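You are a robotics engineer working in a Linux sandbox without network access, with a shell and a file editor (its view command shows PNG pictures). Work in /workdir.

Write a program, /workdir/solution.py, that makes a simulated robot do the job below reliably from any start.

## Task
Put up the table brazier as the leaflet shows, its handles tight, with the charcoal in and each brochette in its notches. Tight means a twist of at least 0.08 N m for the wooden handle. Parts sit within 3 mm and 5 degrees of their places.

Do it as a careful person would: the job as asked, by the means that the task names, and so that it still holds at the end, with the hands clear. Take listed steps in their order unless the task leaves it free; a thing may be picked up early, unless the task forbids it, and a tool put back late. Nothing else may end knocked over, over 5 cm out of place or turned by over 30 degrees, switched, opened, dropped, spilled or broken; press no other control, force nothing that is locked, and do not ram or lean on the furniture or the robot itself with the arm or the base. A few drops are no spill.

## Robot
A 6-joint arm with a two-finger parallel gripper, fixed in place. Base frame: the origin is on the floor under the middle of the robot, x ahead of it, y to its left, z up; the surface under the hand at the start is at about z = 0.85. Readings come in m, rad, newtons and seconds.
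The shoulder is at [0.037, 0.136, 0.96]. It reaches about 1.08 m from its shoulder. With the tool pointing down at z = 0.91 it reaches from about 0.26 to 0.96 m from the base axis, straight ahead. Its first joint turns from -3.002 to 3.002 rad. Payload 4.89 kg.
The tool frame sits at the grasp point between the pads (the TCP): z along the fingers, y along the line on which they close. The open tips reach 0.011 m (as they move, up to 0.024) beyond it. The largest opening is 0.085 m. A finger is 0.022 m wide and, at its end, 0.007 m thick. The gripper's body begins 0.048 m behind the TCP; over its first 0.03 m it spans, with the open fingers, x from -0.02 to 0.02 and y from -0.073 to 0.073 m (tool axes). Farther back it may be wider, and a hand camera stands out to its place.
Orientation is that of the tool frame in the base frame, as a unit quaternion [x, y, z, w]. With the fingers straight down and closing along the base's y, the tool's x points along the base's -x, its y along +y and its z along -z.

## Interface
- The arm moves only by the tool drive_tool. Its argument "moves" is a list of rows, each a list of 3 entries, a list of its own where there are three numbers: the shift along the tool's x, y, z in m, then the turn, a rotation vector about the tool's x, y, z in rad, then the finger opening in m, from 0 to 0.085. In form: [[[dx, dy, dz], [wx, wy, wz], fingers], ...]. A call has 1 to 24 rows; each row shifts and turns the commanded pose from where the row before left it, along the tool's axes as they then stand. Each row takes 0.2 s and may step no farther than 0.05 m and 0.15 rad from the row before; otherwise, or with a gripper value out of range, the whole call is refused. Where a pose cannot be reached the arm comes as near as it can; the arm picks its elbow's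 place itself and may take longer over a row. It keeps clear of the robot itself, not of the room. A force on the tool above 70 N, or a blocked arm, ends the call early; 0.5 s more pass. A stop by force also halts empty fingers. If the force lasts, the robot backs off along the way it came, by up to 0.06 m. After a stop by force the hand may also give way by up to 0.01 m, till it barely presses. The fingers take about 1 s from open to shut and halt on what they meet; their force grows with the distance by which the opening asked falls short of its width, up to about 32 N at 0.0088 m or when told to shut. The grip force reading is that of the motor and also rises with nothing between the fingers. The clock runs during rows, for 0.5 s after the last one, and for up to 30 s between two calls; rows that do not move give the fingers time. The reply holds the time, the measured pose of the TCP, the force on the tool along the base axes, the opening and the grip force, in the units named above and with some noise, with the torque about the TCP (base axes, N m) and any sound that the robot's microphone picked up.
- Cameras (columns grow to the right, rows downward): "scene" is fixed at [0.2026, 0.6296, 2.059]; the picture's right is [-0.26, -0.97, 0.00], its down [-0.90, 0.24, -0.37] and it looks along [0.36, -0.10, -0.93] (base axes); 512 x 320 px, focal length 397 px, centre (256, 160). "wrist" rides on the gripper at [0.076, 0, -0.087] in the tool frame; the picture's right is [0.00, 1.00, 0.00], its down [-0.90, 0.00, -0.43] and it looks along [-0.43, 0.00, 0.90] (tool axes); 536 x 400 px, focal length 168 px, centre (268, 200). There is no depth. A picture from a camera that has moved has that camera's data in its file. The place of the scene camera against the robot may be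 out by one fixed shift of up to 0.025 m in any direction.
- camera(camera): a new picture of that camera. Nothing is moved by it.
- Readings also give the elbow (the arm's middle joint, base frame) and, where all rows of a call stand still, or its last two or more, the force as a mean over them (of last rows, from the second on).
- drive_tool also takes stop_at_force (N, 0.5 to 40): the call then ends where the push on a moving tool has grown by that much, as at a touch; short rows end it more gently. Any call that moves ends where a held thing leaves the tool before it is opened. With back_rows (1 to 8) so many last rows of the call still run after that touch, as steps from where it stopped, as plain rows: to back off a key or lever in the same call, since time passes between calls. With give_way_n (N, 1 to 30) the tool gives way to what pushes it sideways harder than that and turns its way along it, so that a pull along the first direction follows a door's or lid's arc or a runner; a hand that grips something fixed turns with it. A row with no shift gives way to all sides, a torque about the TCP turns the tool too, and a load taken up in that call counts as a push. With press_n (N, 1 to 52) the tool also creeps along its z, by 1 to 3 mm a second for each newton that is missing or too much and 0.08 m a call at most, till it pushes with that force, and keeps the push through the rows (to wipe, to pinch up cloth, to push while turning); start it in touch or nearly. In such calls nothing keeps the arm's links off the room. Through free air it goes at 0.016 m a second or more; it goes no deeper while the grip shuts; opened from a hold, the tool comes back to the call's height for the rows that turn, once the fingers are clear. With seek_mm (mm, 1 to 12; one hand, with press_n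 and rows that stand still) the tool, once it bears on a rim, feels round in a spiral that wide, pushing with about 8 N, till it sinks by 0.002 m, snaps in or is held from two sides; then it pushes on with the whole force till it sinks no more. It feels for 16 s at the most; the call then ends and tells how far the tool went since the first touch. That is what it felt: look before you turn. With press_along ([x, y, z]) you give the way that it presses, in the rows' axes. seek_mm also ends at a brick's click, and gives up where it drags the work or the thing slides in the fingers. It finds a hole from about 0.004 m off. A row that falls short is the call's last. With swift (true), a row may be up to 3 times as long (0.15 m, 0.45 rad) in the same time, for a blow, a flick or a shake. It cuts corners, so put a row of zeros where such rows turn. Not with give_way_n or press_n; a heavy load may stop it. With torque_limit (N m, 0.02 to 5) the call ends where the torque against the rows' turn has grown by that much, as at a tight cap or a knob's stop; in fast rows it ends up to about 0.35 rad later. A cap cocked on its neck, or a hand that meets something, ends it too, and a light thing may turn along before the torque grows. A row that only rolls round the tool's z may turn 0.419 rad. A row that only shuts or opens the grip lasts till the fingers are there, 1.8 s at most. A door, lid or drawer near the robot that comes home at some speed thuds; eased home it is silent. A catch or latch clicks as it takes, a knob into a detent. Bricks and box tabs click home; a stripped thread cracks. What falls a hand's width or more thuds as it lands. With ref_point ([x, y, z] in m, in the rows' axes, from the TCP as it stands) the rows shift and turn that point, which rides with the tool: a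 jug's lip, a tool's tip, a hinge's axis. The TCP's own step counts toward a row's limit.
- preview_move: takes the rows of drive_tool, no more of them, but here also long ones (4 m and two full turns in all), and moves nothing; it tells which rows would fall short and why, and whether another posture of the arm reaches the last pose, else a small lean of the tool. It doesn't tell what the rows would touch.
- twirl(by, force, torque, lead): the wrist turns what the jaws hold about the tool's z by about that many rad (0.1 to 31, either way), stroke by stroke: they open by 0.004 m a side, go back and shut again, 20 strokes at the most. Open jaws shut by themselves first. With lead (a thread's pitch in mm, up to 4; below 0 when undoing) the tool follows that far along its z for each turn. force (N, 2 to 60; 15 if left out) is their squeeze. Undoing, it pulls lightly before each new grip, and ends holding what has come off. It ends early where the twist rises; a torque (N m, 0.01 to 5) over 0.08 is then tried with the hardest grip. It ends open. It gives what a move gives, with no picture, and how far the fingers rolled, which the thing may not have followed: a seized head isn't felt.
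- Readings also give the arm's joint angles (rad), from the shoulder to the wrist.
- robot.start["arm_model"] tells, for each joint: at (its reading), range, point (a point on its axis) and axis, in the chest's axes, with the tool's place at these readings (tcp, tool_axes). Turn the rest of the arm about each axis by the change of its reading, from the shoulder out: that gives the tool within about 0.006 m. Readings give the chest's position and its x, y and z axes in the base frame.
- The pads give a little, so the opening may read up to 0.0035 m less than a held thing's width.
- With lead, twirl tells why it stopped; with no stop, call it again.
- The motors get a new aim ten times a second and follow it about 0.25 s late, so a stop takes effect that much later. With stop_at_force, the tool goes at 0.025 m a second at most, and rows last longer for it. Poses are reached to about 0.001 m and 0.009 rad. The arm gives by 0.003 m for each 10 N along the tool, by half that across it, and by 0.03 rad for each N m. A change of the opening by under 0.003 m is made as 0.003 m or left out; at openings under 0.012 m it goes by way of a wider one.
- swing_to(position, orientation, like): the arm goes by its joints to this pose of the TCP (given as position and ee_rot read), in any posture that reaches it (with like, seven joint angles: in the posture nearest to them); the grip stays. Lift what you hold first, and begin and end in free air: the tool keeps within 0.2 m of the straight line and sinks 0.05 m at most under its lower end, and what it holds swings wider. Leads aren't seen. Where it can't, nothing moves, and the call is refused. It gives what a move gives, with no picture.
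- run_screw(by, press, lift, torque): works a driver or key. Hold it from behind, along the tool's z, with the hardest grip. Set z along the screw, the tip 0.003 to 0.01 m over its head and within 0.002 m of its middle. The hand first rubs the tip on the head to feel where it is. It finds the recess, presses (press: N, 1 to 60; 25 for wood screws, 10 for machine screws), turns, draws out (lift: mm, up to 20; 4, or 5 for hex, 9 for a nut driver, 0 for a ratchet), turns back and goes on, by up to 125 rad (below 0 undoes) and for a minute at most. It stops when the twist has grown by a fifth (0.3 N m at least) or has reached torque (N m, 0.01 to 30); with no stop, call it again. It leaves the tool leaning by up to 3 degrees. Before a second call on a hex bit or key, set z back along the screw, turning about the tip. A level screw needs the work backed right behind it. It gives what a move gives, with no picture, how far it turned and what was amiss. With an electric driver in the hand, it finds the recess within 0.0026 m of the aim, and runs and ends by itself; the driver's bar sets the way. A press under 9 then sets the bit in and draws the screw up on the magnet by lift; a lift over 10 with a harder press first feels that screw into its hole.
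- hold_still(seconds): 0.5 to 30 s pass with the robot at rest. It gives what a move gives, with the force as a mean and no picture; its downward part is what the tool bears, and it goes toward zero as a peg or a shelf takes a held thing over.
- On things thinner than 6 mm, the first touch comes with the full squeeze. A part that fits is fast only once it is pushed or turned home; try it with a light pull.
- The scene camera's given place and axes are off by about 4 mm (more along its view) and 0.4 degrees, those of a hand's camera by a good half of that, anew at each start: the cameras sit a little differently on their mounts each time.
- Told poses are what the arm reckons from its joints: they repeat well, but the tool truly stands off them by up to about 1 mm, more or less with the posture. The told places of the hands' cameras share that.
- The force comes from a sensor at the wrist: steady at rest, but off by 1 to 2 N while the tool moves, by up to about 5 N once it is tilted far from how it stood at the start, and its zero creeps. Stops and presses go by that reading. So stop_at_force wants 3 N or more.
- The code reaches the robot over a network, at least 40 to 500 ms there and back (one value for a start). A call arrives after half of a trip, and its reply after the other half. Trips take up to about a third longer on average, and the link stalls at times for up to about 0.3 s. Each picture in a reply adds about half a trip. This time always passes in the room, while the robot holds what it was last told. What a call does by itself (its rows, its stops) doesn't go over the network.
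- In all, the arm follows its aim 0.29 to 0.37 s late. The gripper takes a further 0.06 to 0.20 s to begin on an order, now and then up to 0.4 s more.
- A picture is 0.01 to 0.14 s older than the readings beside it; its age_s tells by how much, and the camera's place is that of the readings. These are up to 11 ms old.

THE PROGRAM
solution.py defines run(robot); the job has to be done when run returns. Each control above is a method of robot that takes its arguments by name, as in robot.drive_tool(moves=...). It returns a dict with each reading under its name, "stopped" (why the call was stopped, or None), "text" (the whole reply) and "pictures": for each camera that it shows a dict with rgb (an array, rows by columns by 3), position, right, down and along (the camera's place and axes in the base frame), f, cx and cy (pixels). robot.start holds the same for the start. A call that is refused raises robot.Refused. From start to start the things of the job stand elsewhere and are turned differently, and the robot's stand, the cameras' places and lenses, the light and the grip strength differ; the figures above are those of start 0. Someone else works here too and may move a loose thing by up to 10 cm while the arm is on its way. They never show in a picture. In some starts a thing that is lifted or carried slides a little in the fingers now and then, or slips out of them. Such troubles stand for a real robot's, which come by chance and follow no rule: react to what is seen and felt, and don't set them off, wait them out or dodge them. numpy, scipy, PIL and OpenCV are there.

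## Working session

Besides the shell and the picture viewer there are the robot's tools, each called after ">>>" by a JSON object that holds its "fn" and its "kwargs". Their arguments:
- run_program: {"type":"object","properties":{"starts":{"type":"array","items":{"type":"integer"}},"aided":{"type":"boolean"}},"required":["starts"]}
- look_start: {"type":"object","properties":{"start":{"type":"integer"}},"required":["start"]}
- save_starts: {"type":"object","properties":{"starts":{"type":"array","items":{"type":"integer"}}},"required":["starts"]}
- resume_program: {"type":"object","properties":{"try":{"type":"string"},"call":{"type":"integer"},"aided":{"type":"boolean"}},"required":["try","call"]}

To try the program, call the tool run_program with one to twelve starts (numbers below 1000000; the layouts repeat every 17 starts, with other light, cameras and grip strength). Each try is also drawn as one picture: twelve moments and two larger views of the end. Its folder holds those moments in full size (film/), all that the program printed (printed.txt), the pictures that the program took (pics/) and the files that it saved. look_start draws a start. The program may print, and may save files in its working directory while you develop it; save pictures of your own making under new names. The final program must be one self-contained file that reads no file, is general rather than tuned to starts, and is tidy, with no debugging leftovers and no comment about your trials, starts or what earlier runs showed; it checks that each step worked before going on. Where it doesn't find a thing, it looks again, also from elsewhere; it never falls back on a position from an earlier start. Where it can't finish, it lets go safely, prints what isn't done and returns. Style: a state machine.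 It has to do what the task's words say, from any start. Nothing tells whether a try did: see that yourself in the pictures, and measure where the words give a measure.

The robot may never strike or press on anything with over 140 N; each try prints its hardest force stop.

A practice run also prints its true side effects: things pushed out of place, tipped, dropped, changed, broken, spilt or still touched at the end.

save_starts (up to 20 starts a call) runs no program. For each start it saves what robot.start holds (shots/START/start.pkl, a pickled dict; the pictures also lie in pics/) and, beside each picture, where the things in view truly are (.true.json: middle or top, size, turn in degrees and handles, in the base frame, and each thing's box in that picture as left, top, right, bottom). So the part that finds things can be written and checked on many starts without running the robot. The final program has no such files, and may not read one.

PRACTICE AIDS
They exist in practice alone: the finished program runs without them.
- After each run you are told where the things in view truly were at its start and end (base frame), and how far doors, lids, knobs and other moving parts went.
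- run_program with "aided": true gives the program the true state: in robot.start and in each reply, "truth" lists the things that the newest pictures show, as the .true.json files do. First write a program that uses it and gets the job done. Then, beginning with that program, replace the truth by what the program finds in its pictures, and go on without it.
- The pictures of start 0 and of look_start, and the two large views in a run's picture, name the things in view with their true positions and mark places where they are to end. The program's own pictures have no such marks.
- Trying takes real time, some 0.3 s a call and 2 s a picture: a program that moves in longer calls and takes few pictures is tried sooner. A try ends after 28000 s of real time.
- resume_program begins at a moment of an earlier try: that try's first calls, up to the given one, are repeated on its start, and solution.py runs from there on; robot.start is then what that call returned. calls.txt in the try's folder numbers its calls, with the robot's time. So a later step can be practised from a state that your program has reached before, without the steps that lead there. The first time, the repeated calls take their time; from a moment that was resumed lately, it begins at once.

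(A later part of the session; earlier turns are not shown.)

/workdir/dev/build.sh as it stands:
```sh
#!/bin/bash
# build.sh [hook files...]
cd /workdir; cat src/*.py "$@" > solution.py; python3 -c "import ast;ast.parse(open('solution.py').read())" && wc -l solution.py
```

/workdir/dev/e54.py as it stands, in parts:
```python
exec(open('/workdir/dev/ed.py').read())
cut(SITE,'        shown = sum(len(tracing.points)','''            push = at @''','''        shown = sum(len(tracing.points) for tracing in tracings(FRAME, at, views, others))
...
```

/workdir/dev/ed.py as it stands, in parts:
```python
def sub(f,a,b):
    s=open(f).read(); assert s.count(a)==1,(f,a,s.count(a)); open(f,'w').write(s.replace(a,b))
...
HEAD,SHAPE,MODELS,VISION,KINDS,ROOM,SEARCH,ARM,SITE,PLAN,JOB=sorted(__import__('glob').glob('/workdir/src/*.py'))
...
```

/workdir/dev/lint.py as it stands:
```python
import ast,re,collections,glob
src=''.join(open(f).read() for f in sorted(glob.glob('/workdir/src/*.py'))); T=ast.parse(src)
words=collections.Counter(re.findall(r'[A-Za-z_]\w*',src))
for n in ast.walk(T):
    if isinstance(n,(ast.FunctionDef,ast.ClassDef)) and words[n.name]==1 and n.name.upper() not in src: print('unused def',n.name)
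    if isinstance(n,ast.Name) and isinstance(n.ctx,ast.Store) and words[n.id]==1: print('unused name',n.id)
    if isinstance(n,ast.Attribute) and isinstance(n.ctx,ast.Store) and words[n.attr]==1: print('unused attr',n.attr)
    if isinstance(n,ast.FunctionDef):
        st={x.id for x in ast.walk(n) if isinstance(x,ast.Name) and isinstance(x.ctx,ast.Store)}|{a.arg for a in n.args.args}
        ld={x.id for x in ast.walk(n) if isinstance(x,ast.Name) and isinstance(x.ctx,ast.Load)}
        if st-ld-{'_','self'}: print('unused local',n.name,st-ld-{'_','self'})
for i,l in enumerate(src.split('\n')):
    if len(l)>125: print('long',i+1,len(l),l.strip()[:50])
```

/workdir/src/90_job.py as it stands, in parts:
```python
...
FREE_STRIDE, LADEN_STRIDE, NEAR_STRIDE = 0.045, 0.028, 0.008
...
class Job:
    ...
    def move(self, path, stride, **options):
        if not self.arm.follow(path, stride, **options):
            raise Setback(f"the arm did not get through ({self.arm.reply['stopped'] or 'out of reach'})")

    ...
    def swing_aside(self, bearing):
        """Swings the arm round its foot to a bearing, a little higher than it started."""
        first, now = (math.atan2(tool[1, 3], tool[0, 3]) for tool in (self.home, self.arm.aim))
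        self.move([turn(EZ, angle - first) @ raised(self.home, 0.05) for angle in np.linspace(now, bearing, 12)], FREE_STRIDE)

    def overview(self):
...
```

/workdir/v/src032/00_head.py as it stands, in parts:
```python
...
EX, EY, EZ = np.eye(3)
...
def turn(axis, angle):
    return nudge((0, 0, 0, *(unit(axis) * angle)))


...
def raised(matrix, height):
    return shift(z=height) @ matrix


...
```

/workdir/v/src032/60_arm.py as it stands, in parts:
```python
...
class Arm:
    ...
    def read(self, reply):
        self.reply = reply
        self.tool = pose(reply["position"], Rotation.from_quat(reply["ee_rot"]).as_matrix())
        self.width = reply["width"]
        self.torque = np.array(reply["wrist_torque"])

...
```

>>> {"fn": "run_program", "kwargs": {"starts": [82,1003,1044,1051,1027,1017], "aided": true}}

```text
start 82: the program ran to its end; ended at 56 s after 22 calls; force stops 0; side effects: none; picture: runs/036_start82/film.png
truly, at the start (base frame, m): brazier frame middle [0.592, 0.315, 0.898], turned -90.0 degrees; ash pan middle [0.592, 0.73, 0.87], turned 0.0 degrees; fire grate middle [0.592, 0.615, 0.873], turned 0.0 degrees; charcoal briquette middle [0.492, 0.465, 0.872], turned -90.0 degrees; charcoal briquette middle [0.399, 0.422, 0.86], turned -154.0 degrees; charcoal briquette middle [0.44, 0.324, 0.86], turned -163.0 degrees; charcoal briquette middle [0.397, 0.267, 0.86], turned 138.0 degrees; charcoal briquette middle [0.507, 0.299, 0.872], turned -100.0 degrees; charcoal briquette middle [0.489, 0.206, 0.872], turned -163.0 degrees; end plate middle [0.524, 0.522, 0.892], turned 0.0 degrees; notched side middle [0.693, 0.435, 0.892], turned -90.0 degrees; end plate middle [0.524, 0.106, 0.892], turned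 0.0 degrees; notched side middle [0.693, 0.195, 0.892], turned -90.0 degrees; kefta brochette middle [0.615, 0.063, 0.878], turned -90.0 degrees; chicken brochette middle [0.616, -0.015, 0.878], turned -90.0 degrees; pepper brochette middle [0.616, -0.093, 0.878], turned -90.0 degrees
truly, at the end (base frame, m): brazier frame middle [0.592, 0.315, 0.898], turned -90.0 degrees; ash pan middle [0.592, 0.73, 0.87], turned 0.0 degrees; fire grate middle [0.592, 0.615, 0.873], turned 0.0 degrees; charcoal briquette middle [0.492, 0.465, 0.872], turned -90.0 degrees; charcoal briquette middle [0.399, 0.422, 0.86], turned -154.0 degrees; charcoal briquette middle [0.44, 0.324, 0.86], turned -163.0 degrees; charcoal briquette middle [0.397, 0.267, 0.86], turned 138.0 degrees; charcoal briquette middle [0.507, 0.299, 0.872], turned -100.0 degrees; charcoal briquette middle [0.489, 0.206, 0.872], turned -163.0 degrees; end plate middle [0.524, 0.522, 0.892], turned 0.0 degrees; notched side middle [0.693, 0.435, 0.892], turned -90.0 degrees; end plate middle [0.524, 0.106, 0.892], turned 0.0 degrees; notched side middle [0.693, 0.195, 0.892], turned -90.0 degrees; kefta brochette middle [0.615, 0.063, 0.878], turned -90.0 degrees; chicken brochette middle [0.616, -0.015, 0.878], turned -90.0 degrees; pepper brochette middle [0.616, -0.093, 0.878], turned -90.0 degrees
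frame [591.7 315.7 892.1] setbacks {}
end 22 undone [0, 1, 2, 3, 4, 5, 6, 7, 8, 9, 10, 11, 12, 13, 14, 15, 16, 17, 18, 19] t 50

start 1003: the program ran to its end; ended at 57 s after 22 calls; force stops 0; side effects: none; picture: runs/036_start1003/film.png
truly, at the start (base frame, m): brazier frame middle [0.642, 0.365, 0.898], turned -90.0 degrees; ash pan middle [0.581, 0.821, 0.87], turned -162.0 degrees; fire grate middle [0.642, 0.665, 0.873], turned 0.0 degrees; charcoal briquette middle [0.528, 0.518, 0.872], turned 165.0 degrees; charcoal briquette middle [0.504, 0.455, 0.86], turned -61.0 degrees; charcoal briquette middle [0.462, 0.309, 0.86], turned 17.0 degrees; charcoal briquette middle [0.494, 0.256, 0.86], turned -150.0 degrees; charcoal briquette middle [0.557, 0.348, 0.872], turned 170.0 degrees; charcoal briquette middle [0.447, 0.36, 0.86], turned 160.0 degrees; end plate middle [0.574, 0.572, 0.892], turned 0.0 degrees; notched side middle [0.743, 0.485, 0.892], turned -90.0 degrees; end plate middle [0.574, 0.156, 0.892], turned 0.0 degrees; notched side middle [0.743, 0.245, 0.892], turned -90.0 degrees; kefta brochette middle [0.665, 0.113, 0.878], turned -90.0 degrees; chicken brochette middle [0.665, 0.035, 0.878], turned -90.0 degrees; pepper brochette middle [0.665, -0.043, 0.878], turned -90.0 degrees
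truly, at the end (base frame, m): brazier frame middle [0.642, 0.365, 0.898], turned -90.0 degrees; ash pan middle [0.581, 0.821, 0.87], turned -162.0 degrees; fire grate middle [0.642, 0.665, 0.873], turned 0.0 degrees; charcoal briquette middle [0.528, 0.518, 0.872], turned 165.0 degrees; charcoal briquette middle [0.504, 0.455, 0.86], turned -61.0 degrees; charcoal briquette middle [0.462, 0.309, 0.86], turned 17.0 degrees; charcoal briquette middle [0.494, 0.256, 0.86], turned -150.0 degrees; charcoal briquette middle [0.557, 0.348, 0.872], turned 170.0 degrees; charcoal briquette middle [0.447, 0.36, 0.86], turned 160.0 degrees; end plate middle [0.574, 0.572, 0.892], turned 0.0 degrees; notched side middle [0.743, 0.485, 0.892], turned -90.0 degrees; end plate middle [0.574, 0.156, 0.892], turned 0.0 degrees; notched side middle [0.743, 0.245, 0.892], turned -90.0 degrees; kefta brochette middle [0.665, 0.113, 0.878], turned -90.0 degrees; chicken brochette middle [0.665, 0.035, 0.878], turned -90.0 degrees; chicken brochette middle [0.665, -0.004, 0.878], turned -90.0 degrees
frame [640.4 365.7 891.4] setbacks {}
end 22 undone [0, 1, 2, 3, 4, 5, 6, 7, 8, 9, 10, 11, 12, 13, 14, 15, 16, 17, 18, 19] t 52

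start 1044: the program ran to its end; ended at 63 s after 24 calls; force stops 0; side effects: none; picture: runs/036_start1044/film.png
truly, at the start (base frame, m): brazier frame middle [0.692, 0.365, 0.898], turned -90.0 degrees; ash pan middle [0.661, 0.836, 0.87], turned 146.0 degrees; fire grate middle [0.692, 0.665, 0.873], turned 0.0 degrees; charcoal briquette middle [0.598, 0.195, 0.872], turned 69.0 degrees; charcoal briquette middle [0.529, 0.449, 0.86], turned -4.0 degrees; charcoal briquette middle [0.557, 0.393, 0.865], turned -123.0 degrees; charcoal briquette middle [0.526, 0.314, 0.86], turned -80.0 degrees; charcoal briquette middle [0.605, 0.336, 0.872], turned 85.0 degrees; charcoal briquette middle [0.545, 0.241, 0.86], turned 56.0 degrees; end plate middle [0.624, 0.572, 0.892], turned 0.0 degrees; notched side middle [0.793, 0.485, 0.892], turned -90.0 degrees; end plate middle [0.624, 0.156, 0.892], turned 0.0 degrees; notched side middle [0.793, 0.245, 0.892], turned -90.0 degrees; kefta brochette middle [0.715, 0.113, 0.878], turned -90.0 degrees; chicken brochette middle [0.715, 0.035, 0.878], turned -90.0 degrees; pepper brochette middle [0.716, -0.043, 0.878], turned -90.0 degrees
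truly, at the end (base frame, m): brazier frame middle [0.692, 0.365, 0.898], turned -90.0 degrees; ash pan middle [0.661, 0.836, 0.87], turned 146.0 degrees; fire grate middle [0.692, 0.665, 0.873], turned 0.0 degrees; charcoal briquette middle [0.598, 0.195, 0.872], turned 69.0 degrees; charcoal briquette middle [0.529, 0.449, 0.86], turned -4.0 degrees; charcoal briquette middle [0.557, 0.393, 0.865], turned -123.0 degrees; charcoal briquette middle [0.526, 0.314, 0.86], turned -80.0 degrees; charcoal briquette middle [0.605, 0.336, 0.872], turned 85.0 degrees; charcoal briquette middle [0.545, 0.241, 0.86], turned 56.0 degrees; end plate middle [0.624, 0.572, 0.892], turned 0.0 degrees; notched side middle [0.793, 0.485, 0.892], turned -90.0 degrees; end plate middle [0.624, 0.156, 0.892], turned 0.0 degrees; notched side middle [0.793, 0.245, 0.892], turned -90.0 degrees; kefta brochette middle [0.715, 0.113, 0.878], turned -90.0 degrees; chicken brochette middle [0.715, 0.035, 0.878], turned -90.0 degrees; pepper brochette middle [0.716, -0.043, 0.878], turned -90.0 degrees
frame [692.  364.3 892. ] setbacks {}
end 24 undone [0, 1, 2, 3, 4, 5, 6, 7, 8, 9, 10, 11, 12, 13, 14, 15, 16, 17, 18, 19] t 56

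start 1051: the program ran to its end; ended at 50 s after 21 calls; force stops 0; side effects: none; picture: runs/036_start1051/film.png
truly, at the start (base frame, m): brazier frame middle [0.592, 0.315, 0.898], turned -90.0 degrees; ash pan middle [0.592, 0.73, 0.87], turned 0.0 degrees; fire grate middle [0.592, 0.615, 0.873], turned 0.0 degrees; charcoal briquette middle [0.492, 0.465, 0.872], turned -90.0 degrees; charcoal briquette middle [0.399, 0.422, 0.86], turned -154.0 degrees; charcoal briquette middle [0.44, 0.324, 0.86], turned -163.0 degrees; charcoal briquette middle [0.397, 0.267, 0.86], turned 138.0 degrees; charcoal briquette middle [0.507, 0.299, 0.872], turned -100.0 degrees; charcoal briquette middle [0.489, 0.206, 0.872], turned -163.0 degrees; end plate middle [0.524, 0.522, 0.892], turned 0.0 degrees; notched side middle [0.693, 0.435, 0.892], turned -90.0 degrees; end plate middle [0.524, 0.106, 0.892], turned 0.0 degrees; notched side middle [0.693, 0.195, 0.892], turned -90.0 degrees; kefta brochette middle [0.615, 0.063, 0.878], turned -90.0 degrees; chicken brochette middle [0.615, -0.015, 0.878], turned -90.0 degrees; pepper brochette middle [0.615, -0.093, 0.878], turned -90.0 degrees
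truly, at the end (base frame, m): brazier frame middle [0.592, 0.315, 0.898], turned -90.0 degrees; ash pan middle [0.592, 0.73, 0.87], turned 0.0 degrees; fire grate middle [0.592, 0.615, 0.873], turned 0.0 degrees; charcoal briquette middle [0.492, 0.465, 0.872], turned -90.0 degrees; charcoal briquette middle [0.399, 0.422, 0.86], turned -154.0 degrees; charcoal briquette middle [0.44, 0.324, 0.86], turned -163.0 degrees; charcoal briquette middle [0.397, 0.267, 0.86], turned 138.0 degrees; charcoal briquette middle [0.507, 0.299, 0.872], turned -100.0 degrees; charcoal briquette middle [0.489, 0.206, 0.872], turned -163.0 degrees; end plate middle [0.524, 0.522, 0.892], turned 0.0 degrees; notched side middle [0.693, 0.435, 0.892], turned -90.0 degrees; end plate middle [0.524, 0.106, 0.892], turned 0.0 degrees; notched side middle [0.693, 0.195, 0.892], turned -90.0 degrees; kefta brochette middle [0.615, 0.063, 0.878], turned -90.0 degrees; chicken brochette middle [0.615, -0.015, 0.878], turned -90.0 degrees; pepper brochette middle [0.615, -0.093, 0.878], turned -90.0 degrees
frame [592.7 314.8 892.3] setbacks {}
end 21 undone [0, 1, 2, 3, 4, 5, 6, 7, 8, 9, 10, 11, 12, 13, 14, 15, 16, 17, 18, 19] t 43

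start 1027: the program ran to its end; ended at 60 s after 24 calls; force stops 0; side effects: none; picture: runs/036_start1027/film.png
truly, at the start (base frame, m): brazier frame middle [0.692, 0.365, 0.898], turned -90.0 degrees; ash pan middle [0.661, 0.836, 0.87], turned 146.0 degrees; fire grate middle [0.692, 0.665, 0.873], turned 0.0 degrees; charcoal briquette middle [0.598, 0.195, 0.872], turned 69.0 degrees; charcoal briquette middle [0.529, 0.449, 0.86], turned -4.0 degrees; charcoal briquette middle [0.557, 0.393, 0.865], turned -123.0 degrees; charcoal briquette middle [0.526, 0.314, 0.86], turned -80.0 degrees; charcoal briquette middle [0.605, 0.336, 0.872], turned 85.0 degrees; charcoal briquette middle [0.545, 0.241, 0.86], turned 56.0 degrees; end plate middle [0.624, 0.572, 0.892], turned 0.0 degrees; notched side middle [0.793, 0.485, 0.892], turned -90.0 degrees; end plate middle [0.624, 0.156, 0.892], turned 0.0 degrees; notched side middle [0.793, 0.245, 0.892], turned -90.0 degrees; kefta brochette middle [0.715, 0.113, 0.878], turned -90.0 degrees; chicken brochette middle [0.715, 0.035, 0.878], turned -90.0 degrees; pepper brochette middle [0.716, -0.043, 0.878], turned -90.0 degrees
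truly, at the end (base frame, m): brazier frame middle [0.692, 0.365, 0.898], turned -90.0 degrees; ash pan middle [0.661, 0.836, 0.87], turned 146.0 degrees; fire grate middle [0.692, 0.665, 0.873], turned 0.0 degrees; charcoal briquette middle [0.598, 0.195, 0.872], turned 69.0 degrees; charcoal briquette middle [0.529, 0.449, 0.86], turned -4.0 degrees; charcoal briquette middle [0.557, 0.393, 0.865], turned -123.0 degrees; charcoal briquette middle [0.526, 0.314, 0.86], turned -80.0 degrees; charcoal briquette middle [0.605, 0.336, 0.872], turned 85.0 degrees; charcoal briquette middle [0.545, 0.241, 0.86], turned 56.0 degrees; end plate middle [0.624, 0.572, 0.892], turned 0.0 degrees; notched side middle [0.793, 0.485, 0.892], turned -90.0 degrees; end plate middle [0.624, 0.156, 0.892], turned 0.0 degrees; notched side middle [0.793, 0.245, 0.892], turned -90.0 degrees; kefta brochette middle [0.715, 0.113, 0.878], turned -90.0 degrees; chicken brochette middle [0.715, 0.035, 0.878], turned -90.0 degrees; pepper brochette middle [0.716, -0.043, 0.878], turned -90.0 degrees
frame [691.7 365.8 892.2] setbacks {}
end 24 undone [0, 1, 2, 3, 4, 5, 6, 7, 8, 9, 10, 11, 12, 13, 14, 15, 16, 17, 18, 19] t 47

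start 1017: the program ran to its end; ended at 64 s after 22 calls; force stops 0; side effects: none; picture: runs/036_start1017/film.png
truly, at the start (base frame, m): brazier frame middle [0.592, 0.315, 0.898], turned -90.0 degrees; ash pan middle [0.592, 0.73, 0.87], turned 0.0 degrees; fire grate middle [0.592, 0.615, 0.873], turned 0.0 degrees; charcoal briquette middle [0.492, 0.465, 0.872], turned -90.0 degrees; charcoal briquette middle [0.399, 0.422, 0.86], turned -154.0 degrees; charcoal briquette middle [0.44, 0.324, 0.86], turned -163.0 degrees; charcoal briquette middle [0.397, 0.267, 0.86], turned 138.0 degrees; charcoal briquette middle [0.507, 0.299, 0.872], turned -100.0 degrees; charcoal briquette middle [0.489, 0.206, 0.872], turned -163.0 degrees; end plate middle [0.524, 0.522, 0.892], turned 0.0 degrees; notched side middle [0.693, 0.435, 0.892], turned -90.0 degrees; end plate middle [0.524, 0.106, 0.892], turned 0.0 degrees; notched side middle [0.693, 0.195, 0.892], turned -90.0 degrees; kefta brochette middle [0.615, 0.063, 0.878], turned -90.0 degrees; chicken brochette middle [0.615, -0.015, 0.878], turned -90.0 degrees; pepper brochette middle [0.615, -0.093, 0.878], turned -90.0 degrees
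truly, at the end (base frame, m): brazier frame middle [0.592, 0.315, 0.898], turned -90.0 degrees; ash pan middle [0.592, 0.73, 0.87], turned 0.0 degrees; fire grate middle [0.592, 0.615, 0.873], turned 0.0 degrees; charcoal briquette middle [0.492, 0.465, 0.872], turned -90.0 degrees; charcoal briquette middle [0.399, 0.422, 0.86], turned -154.0 degrees; charcoal briquette middle [0.44, 0.324, 0.86], turned -163.0 degrees; charcoal briquette middle [0.397, 0.267, 0.86], turned 138.0 degrees; charcoal briquette middle [0.507, 0.299, 0.872], turned -100.0 degrees; charcoal briquette middle [0.489, 0.206, 0.872], turned -163.0 degrees; end plate middle [0.524, 0.522, 0.892], turned 0.0 degrees; notched side middle [0.693, 0.435, 0.892], turned -90.0 degrees; end plate middle [0.524, 0.106, 0.892], turned 0.0 degrees; notched side middle [0.693, 0.195, 0.892], turned -90.0 degrees; kefta brochette middle [0.615, 0.063, 0.878], turned -90.0 degrees; chicken brochette middle [0.615, -0.015, 0.878], turned -90.0 degrees; pepper brochette middle [0.615, -0.093, 0.878], turned -90.0 degrees
frame [591.7 315.2 892.2] setbacks {}
end 22 undone [0, 1, 2, 3, 4, 5, 6, 7, 8, 9, 10, 11, 12, 13, 14, 15, 16, 17, 18, 19] t 53
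```

```bash
cd /workdir && cat > /tmp/e.py <<'E'
exec(open('/workdir/dev/ed.py').read())
sub(JOB,'''        self.move([turn(EZ, angle - first) @ raised(self.home, 0.05) for angle in np.linspace(now, bearing, 12)], FREE_STRIDE)
''','''        path = [turn(EZ, angle - first) @ raised(self.home, 0.05) for angle in np.linspace(now, bearing, 12)]
        self.move(path, FREE_STRIDE)
''')
E
python3 /tmp/e.py; cat src/80_plan.py; grep -v "^   " runs/032_start78/verbose.txt | tail -45 | cut -c1-170
```

```text
# ---------------------------------------------------------------- choosing grasps

APPROACH = 0.036
STEEPEST = 1.1
DOUBTFUL = 20  # the cost of a grip that is not likely to hold
Stand = collections.namedtuple("Stand", "cost at tool opening lift")
Plan = collections.namedtuple("Plan", "cost grasp pick place final")
NO_STAND = Stand(np.inf, None, None, None, None)
NO_PLAN = Plan(np.inf, None, NO_STAND, NO_STAND, False)


def backed_off(tool, distance=APPROACH):
    return tool @ shift(z=-distance)


def alike(first, second):
    """Whether two poses of the tool put the fingers in about the same places."""
    steps = [between(first @ spin, second) for spin in spins(2)]
    return any(norm(step[:3]) < 12 * MM and norm(step[3:]) < 12 * DEG for step in steps)


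def tightness(clearance):
    """The cost of working at this clearance."""
    millimetres = np.asarray(clearance) / MM
    return np.where(millimetres >= 0, np.interp(millimetres, (0, 1.5, 4, 8), (8, 4, 1.2, 0)), np.inf)


class Access:
    """How the open hand can come to the grasps on a part that lies at one pose, and rise from there."""

    TAKING = ((14 * MM, 0), (8 * MM, 0.5), (5 * MM, 1.8))
    SETTING = ((8 * MM, 0),)

    def __init__(self, chain, room, kind, at, taking, shunned):
        self.chain, self.room, self.kind, self.shunned = chain, room, kind, shunned
        self.slacks = self.TAKING if taking else self.SETTING
        self.stands = {}
        self.poses = at @ np.array(kind.twins)
        self.tools = self.poses[:, None] @ np.array([grasp.reach if taking else grasp.tool for grasp in kind.grasps])
        heights = np.arange(14, 75, 3) * MM
        free = room.clearance(carry(at, kind.shape.skin) + heights[:, None, None] * EZ) >= (2.5 if taking else 8) * MM
        self.lift = heights[free.argmax() if free.any() else -1]
        slants = np.arccos(np.clip(-self.tools[..., 2, 2], -1, 1))
        self.leanings = np.where(slants < STEEPEST, slants + 3 * np.abs(self.tools[..., 2, 1]), np.inf)
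        self.bounds = np.full_like(self.leanings, np.inf)
        widths = np.array([grasp.width for grasp in kind.grasps])
        for width, (slack, cost) in itertools.product(set(widths), self.slacks):
            index = np.isfinite(self.leanings) & (widths == width)
            costs = self.leanings[index] + cost + self.crowding(self.tools[index], width + slack, "corners")
            self.bounds[index] = np.minimum(self.bounds[index], costs)

    def crowding(self, tools, opening, detail):
        """The cost of having the hand at these poses; its tips may come closer to things than the rest of it."""
        points = getattr(hand(opening), detail)
        tips = points[:, 2] > fingertip(opening) - 5.5 * MM
        points = points @ np.swapaxes(tools[..., :3, :3], -1, -2) + tools[..., None, :3, 3]
        lowest = self.room.clearance(points[..., tips, :])
        clearance = np.minimum(lowest + 2.5 * MM, self.room.clearance(points[..., ~tips, :]))
        return np.where(lowest > 0.6 * MM, tightness(clearance), np.inf)

    def rate(self, twin, index):
        """The best stand for one grasp with the part one way round; its cost is infinite if there is none."""
        tool, grasp = self.tools[twin, index], self.kind.grasps[index]
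        postures = [self.chain.solve(at, 0.14) for at in (tool, backed_off(tool), raised(tool, self.lift + 10 * MM))]
        if any(posture is None for posture in postures) or np.ptp(postures, axis=0)[5] > 1:
            return NO_STAND
        cost = self.leanings[twin, index] + 0.3 * abs(postures[0][5]) + 4 * max(0.45 - min(p[2] for p in postures), 0)
        cost += 1.5 * sum(alike(tool, other) for other in self.shunned)
        if self.slacks is self.TAKING and -self.room.above(carry(tool, hand(grasp.width).skin)).min(initial=0) > grasp.spare:
            cost += DOUBTFUL
        way = np.array([backed_off(tool, share * APPROACH) for share in (0, 0.3, 0.65, 1)])
        body = tightness(self.room.clearance(self.chain.body(postures[0])) - 2 * MM)
        options = [Stand(cost + extra + max(body, *self.crowding(way, grasp.width + slack, "skin")),
                         self.poses[twin], tool, max(grasp.width + slack, 13 * MM), self.lift)
                   for slack, extra in (self.slacks if grasp.tip is None else self.slacks[:1])]
        return min(options, key=lambda option: option.cost)

    def stand(self, index):
        """The best stand for one grasp, whichever way round the part may be."""
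        if index not in self.stands:
            best = NO_STAND
            for twin in np.argsort(self.bounds[:, index]):
                if self.bounds[twin, index] >= best.cost:
                    break
                best = min(best, self.rate(twin, index), key=lambda option: option.cost)
            self.stands[index] = best
        return self.stands[index]


class Planner:
    """Chooses how to take a part and how to set it down, in a room that holds everything else."""

    def __init__(self, chain, room, kind, failed=()):
        self.chain = chain
        self.room = room
        self.kind = kind
        self.costs = np.array([grasp.cost + 0.5 * sum(grasp is plan.grasp for plan in failed) for grasp in kind.grasps])
        self.shunned = [plan.pick.tool for plan in failed]
        self.known = {}

    def access(self, at, taking):
        key = at.tobytes(), taking
            self.known[key] = Access(self.chain, self.room, self.kind, at, taking, self.shunned)

    def direct(self, at, target, final):
        """The cheapest plan that brings the part from its pose to the target in one go."""
        picks, places = self.access(at, True), self.access(target, False)
        costs = self.costs.copy()
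        if final and self.kind is KNOB:
            costs[[angle_between(grasp.tool[:3, 2], -EZ) > 10 * DEG for grasp in self.kind.grasps]] = np.inf
        if abs(at[2, 1]) < math.cos(6 * DEG):
            costs[[grasp.tip is not None for grasp in self.kind.grasps]] = np.inf
        bounds = costs + picks.bounds.min(0) + places.bounds.min(0)
        best = NO_PLAN
        for index in np.argsort(bounds):
            if bounds[index] >= best.cost:
                break
            if picks.stand(index).cost < np.inf:
                pick, place = picks.stand(index), places.stand(index)
                plan = Plan(costs[index] + pick.cost + place.cost, self.kind.grasps[index], pick, place, final)
                best = min(best, plan, key=lambda option: option.cost)
        return best

    def resting_places(self, rest, start, goal):
        """A few of a rest's places that are free, the least out of the way first."""
        places, taken = self.room.origin @ np.array(rest), np.zeros((0, 3))
        for place in places[np.argsort(norm(places[:, :3, 3] - start) + norm(places[:, :3, 3] - goal))]:
            if len(taken) < 8 and (norm(taken - place[:3, 3]) > 0.07).all():
                under = carry(place, self.kind.shape.skin)
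                under[:, 2] = under[:, 2].min() + 6.1 * MM
                if self.room.clearance(under + 0.012 * AROUND).min() > 5.9 * MM:
                    taken = np.vstack([taken, place[:3, 3]])
                    yield place

    def plan(self, at, seat, rests):
        """A plan that seats the part, or else one that leaves it on the table in one of the rests, from where
        it can be brought on by way of the rests before that one. Its cost is infinite if there is no way."""
        best = self.direct(at, seat, True)
        for count, rest in enumerate(rests):
            for place in self.resting_places(rest, at[:3, 3], seat[:3, 3]):
                if best.cost < 7 + count:
                    return best
                first = self.direct(at, place, False)
                if first.cost + 1.5 < best.cost:
                    cost = max(first.cost, self.plan(place, seat, rests[:count]).cost) + 1.5
                    best = min(best, first._replace(cost=cost), key=lambda option: option.cost)
        return best

    def spill(self, at):
        """A plan that only brings the part out into the open and lays it down there."""
        places = (place for spill in self.kind.spills
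                  for place in itertools.islice(self.resting_places(spill, at[:3, 3], at[:3, 3]), 3))
        return min((self.direct(at, place, False) for place in places), key=lambda plan: plan.cost, default=NO_PLAN)

    def parking(self, plan):
        """The plan changed so that it leaves the part on the table, turned as it was to be set down."""
        index = next(k for k, grasp in enumerate(self.kind.grasps) if grasp is plan.grasp)
        rest = on_table(self.kind.shape, pose(axes=(self.room.back @ plan.place.at)[:3, :3]))
        places = self.resting_places(rest, plan.pick.at[:3, 3], plan.place.at[:3, 3])
        place = min((self.access(at, False).stand(index) for at in places), key=lambda stand: stand.cost, default=NO_STAND)
        return plan._replace(cost=place.cost, place=place, final=False)

    def drags(self, at, slides, limit):
        """Ways to drag the part to where it can be taken at a cost under the limit, best first, each with
        a pose of the tool that puts the shut fingers on top of it."""
        shape, rated = self.kind.shape, []
        for spin in spins(36):
            for way in itertools.takewhile(slides, np.outer((0.022, 0.045, 0.08, 0.14), spin[:3, 0])):
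                cover = self.room.cover(carry(at, shape.skin) + 0.9 * way)
                moved = self.room.settle(shape, pose(0.9 * way) @ at)
                cost = 25 + 10 * cover if cover else min(self.direct(moved, raised(moved, 0.05), False).cost, 25)
                if cost < limit:
                    rated.append((cost + 12 * norm(way) + 18 * way[0], way))
        points, middle = carry(at, shape.skin), carry(at, shape.middle)
        top = points[~Thing(shape, at).hides(middle + EZ, points + 0.5 * MM * EZ, 0)]
        top = top[np.argsort(norm((top - middle)[:, :2]))][:48:3]
        tools = [pose(point) @ lean @ spin @ DOWNWARD @ shift(z=-fingertip(0))
                 for lean, point, spin in itertools.product(leans((15, 30), 6), top, spins(8))]
        for _, way in sorted(rated, key=lambda item: item[0]):
            for tool in tools:
                stops = [pose(share * way + 5 * MM * EZ) @ tool for share in (0, 0.3, 0.65, 1)] + [raised(tool, APPROACH)]
                if all(self.room.clearance(carry(stop, hand(0).skin)) > 2.5 * MM and self.chain.solve(stop) is not None
                       for stop in stops):
                    yield tool, way
                    break
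331 step 7 briquette [-147.4 -154.7    2.4] tilt 89 merit 0.82 plan 6.5 lean 32 final 1 err [0.5 0.3 0.5] t90 t 1165
362 step 8 end plate [-68.2 207.   30.6] tilt 2 merit 0.70 plan 0.5 lean 2 final 1 err [-0.1  0.   0.5] t2 t 1229
!! 375 CARRY DROP at [-23 124 125]
390 step 8 end plate [-42.5 124.5  49.2] tilt 33 merit 0.66 plan 5.4 lean 2 final 1 err [-0.4 -0.5  0.2] t32 t 1375
!! 399 CARRY the arm did not get through (stopped in row 17: the held thing left the tool; the commanded pose is now the measured one)
414 step 8 end plate [ -67.7 -209.2   30.3] tilt 2 merit 0.71 plan 0.3 lean 1 final 1 err [ 0.2 -0.2  0.4] t2 t 1521
!! 417 PICK the end plate has been moved
survey 457 [] [692.3 365.  892.2] t 1621
464 step 8 end plate [-173.4 -154.2   32.6] tilt 90 merit 0.68 plan 3.0 lean 59 final 1 err [-0.5 -0.1  0.7] t90 t 1636
496 step 9 end plate [ -68.3 -207.8   30.7] tilt 0 merit 0.69 plan 0.1 lean 0 final 1 err [-0.4  0.2  0.7] t0 t 1734
527 step 10 notched side [ 100.9 -120.3   30.5] tilt 2 merit 0.68 plan 2.6 lean 2 final 1 err [-0.1 -0.3  0.5] t2 t 1819
!! 540 CARRY DROP at [ 43 -23 146]
survey 588 [] [692.3 365.  892.2] t 2913
594 step 10 notched side [ 72.1 -14.5  31.7] tilt 47 merit 0.62 NO PLAN err [ 0.1 -0.5 -0.3] t48 t 2941
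!! 594 DRAG there is no way to take the notched side
598 step 10 notched side [ 71.9 -14.2  32.3] tilt 47 merit 0.68 NO PLAN err [-0.1 -0.2  0.2] t48 t 2950
!! 604 DRAG the arm did not get through (out of reach)
survey 625 [] [692.3 365.  892.2] t 3033
629 step 10 notched side [ 71.9 -15.2  32. ] tilt 48 merit 0.67 NO PLAN err [-0.1 -0.2 -0. ] t49 t 3051
!! 635 DRAG the arm did not get through (out of reach)
639 step 10 notched side [ 71.9 -15.1  32.1] tilt 48 merit 0.68 NO PLAN err [-0.1 -0.2  0.1] t49 t 3080
!! 644 DRAG the arm did not get through (out of reach)
648 step 10 notched side [ 71.9 -15.4  32.2] tilt 48 merit 0.67 NO PLAN err [-0.1  0.5  0.2] t49 t 3106
!! 653 DRAG the arm did not get through (out of reach)
survey 694 [] [692.3 365.  892.2] t 3520
698 step 10 notched side [ 71.8 -16.   32.1] tilt 48 merit 0.66 NO PLAN err [-0.2 -0.1  0.1] t49 t 3540
!! 704 DRAG the arm did not get through (out of reach)
708 step 10 notched side [ 71.9 -16.1  31.8] tilt 48 merit 0.68 NO PLAN err [-0.1 -0.2 -0.2] t49 t 3563
!! 708 DRAG there is no way to take the notched side
712 step 10 notched side [ 71.8 -16.5  31.8] tilt 48 merit 0.67 NO PLAN err [-0.2 -0.5 -0.2] t49 t 3572
!! 712 DRAG there is no way to take the notched side
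survey 750 [] [692.3 365.  892.2] t 3628
756 step 10 notched side [ 71.8 -16.7  31.9] tilt 48 merit 0.64 NO PLAN err [-0.2 -0.7 -0.1] t49 t 3638
!! 756 DRAG there is no way to take the notched side
760 step 10 notched side [ 71.8 -16.1  32.1] tilt 48 merit 0.66 NO PLAN err [-0.2 -0.1  0.1] t49 t 3646
!! 760 DRAG there is no way to take the notched side
764 step 10 notched side [ 71.9 -16.3  32.2] tilt 48 merit 0.66 NO PLAN err [-0.1 -0.4  0.2] t49 t 3654
!! 764 DRAG there is no way to take the notched side
survey 784 [] [692.3 365.  892.2] t 3687
788 step 10 notched side [ 71.8 -16.3  32. ] tilt 48 merit 0.67 NO PLAN err [-0.2 -0.3 -0. ] t49 t 3696
!! 788 DRAG there is no way to take the notched side
792 step 10 notched side [ 71.6 -16.2  32.1] tilt 48 merit 0.67 NO PLAN err [-0.4 -0.2  0.1] t49 t 3706
!! 792 DRAG there is no way to take the notched side
796 step 10 notched side [ 71.8 -16.4  31.9] tilt 48 merit 0.67 NO PLAN err [-0.2 -0.4 -0.1] t49 t 3716
!! 796 DRAG there is no way to take the notched side
```

```bash
cd /workdir && cat dev/t53.py | head -30; sed -n '/^59[0-9]\|^60[0-9]\|^63[0-9]/p' runs/032_start78/calls.txt | cut -c1-260 | head -40; python3 dev/t53.py 032_start78 592 594 598
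```

```text
exec(open('/workdir/dev/lib.py').read())
np.set_printoptions(precision=1)
# t53 run calls... : looks with the current part overlaid
L=loadlog(sys.argv[1]); ims=[]
for c in map(int,sys.argv[2:]):
    e=min(looks(L),key=lambda e:abs(e['call']-c)); d=e['snap']; st=site_of(d); v=view_of(e); B=inverse(st.board.pose)
    p=st.parts[d['part']] if d['part'] is not None else None
    if p and d['hold'] is not None: p.pose=e['tool']@d['hold']
    u,w=v.pixels(p.middle)[0] if p else (268,200); u=int(np.clip(u,170,366)); w=int(np.clip(w,120,280))
    ims.append(overlay(v,[p] if p else [],st.things(p),crop=(u-170,w-120,u+170,w+120),s=1.25,label=f'{e["state"]} {e["call"]}'))
    if p: print(e['call'],e['state'],carry(B,p.middle)*1e3,'x',(B@p.pose)[:3,0]*100,'up',(B@p.pose)[:3,2]*100,[(carry(B,x['centre'])*1e3,x['tilt']) for x in e['truth'] or [] if p.kind.name in x['name'] and norm(p.middle-x['centre'])<.07])
cat(ims,4)
590 1413.3 s drive_tool
591 1413.4 s camera
592 1417.3 s drive_tool
593 1420.4 s drive_tool
594 1420.5 s camera
595 1425.3 s drive_tool
596 1425.4 s camera
597 1429.3 s drive_tool
598 1429.4 s camera
599 1434.4 s drive_tool
600 1438.0 s drive_tool
601 1441.8 s drive_tool
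602 1443.9 s drive_tool
603 1447.0 s drive_tool
604 1449.6 s drive_tool
605 1452.3 s drive_tool
606 1457.1 s drive_tool
607 1457.2 s camera
608 1460.8 s drive_tool
609 1460.9 s camera
630 1522.2 s drive_tool
631 1524.9 s drive_tool
632 1528.8 s drive_tool
633 1530.7 s drive_tool
634 1533.8 s drive_tool
635 1536.4 s drive_tool
636 1539.2 s drive_tool
637 1539.3 s camera
638 1543.4 s drive_tool
639 1543.5 s camera
591 EXAMINE [ 72.1 -14.5  32. ] x [  7.1 -99.5   6.7] up [-74.1  -0.8  67.2] [(array([ 71.7, -14. ,  31.8]), 48)]
594 EXAMINE [ 72.1 -14.5  32. ] x [  7.1 -99.5   6.7] up [-74.1  -0.8  67.2] [(array([ 71.7, -14. ,  31.8]), 48)]
598 EXAMINE [ 72.1 -14.5  31.7] x [  7.2 -99.5   6.5] up [-73.6  -0.8  67.7] [(array([ 71.7, -14. ,  31.8]), 48)]
```

View /workdir/v/o.png

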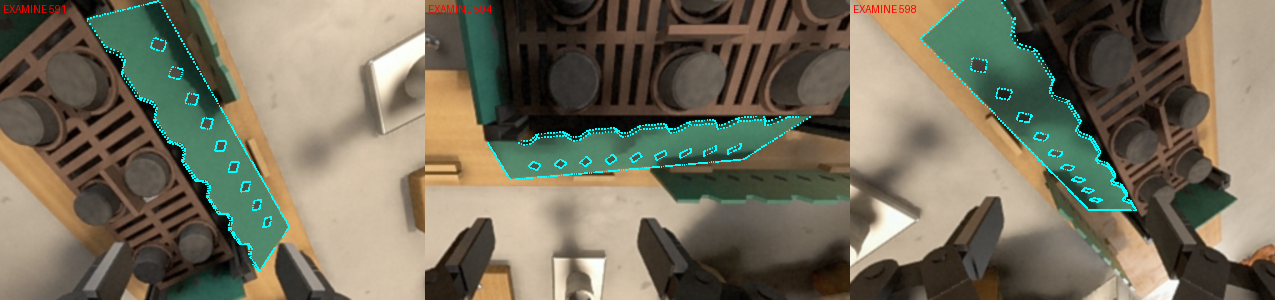

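```bash
cd /workdir && dev/build.sh && python3 dev/lint.py; rm -rf v/src037; cp -r src v/src037
```

```text
2093 solution.py
unused def run
```

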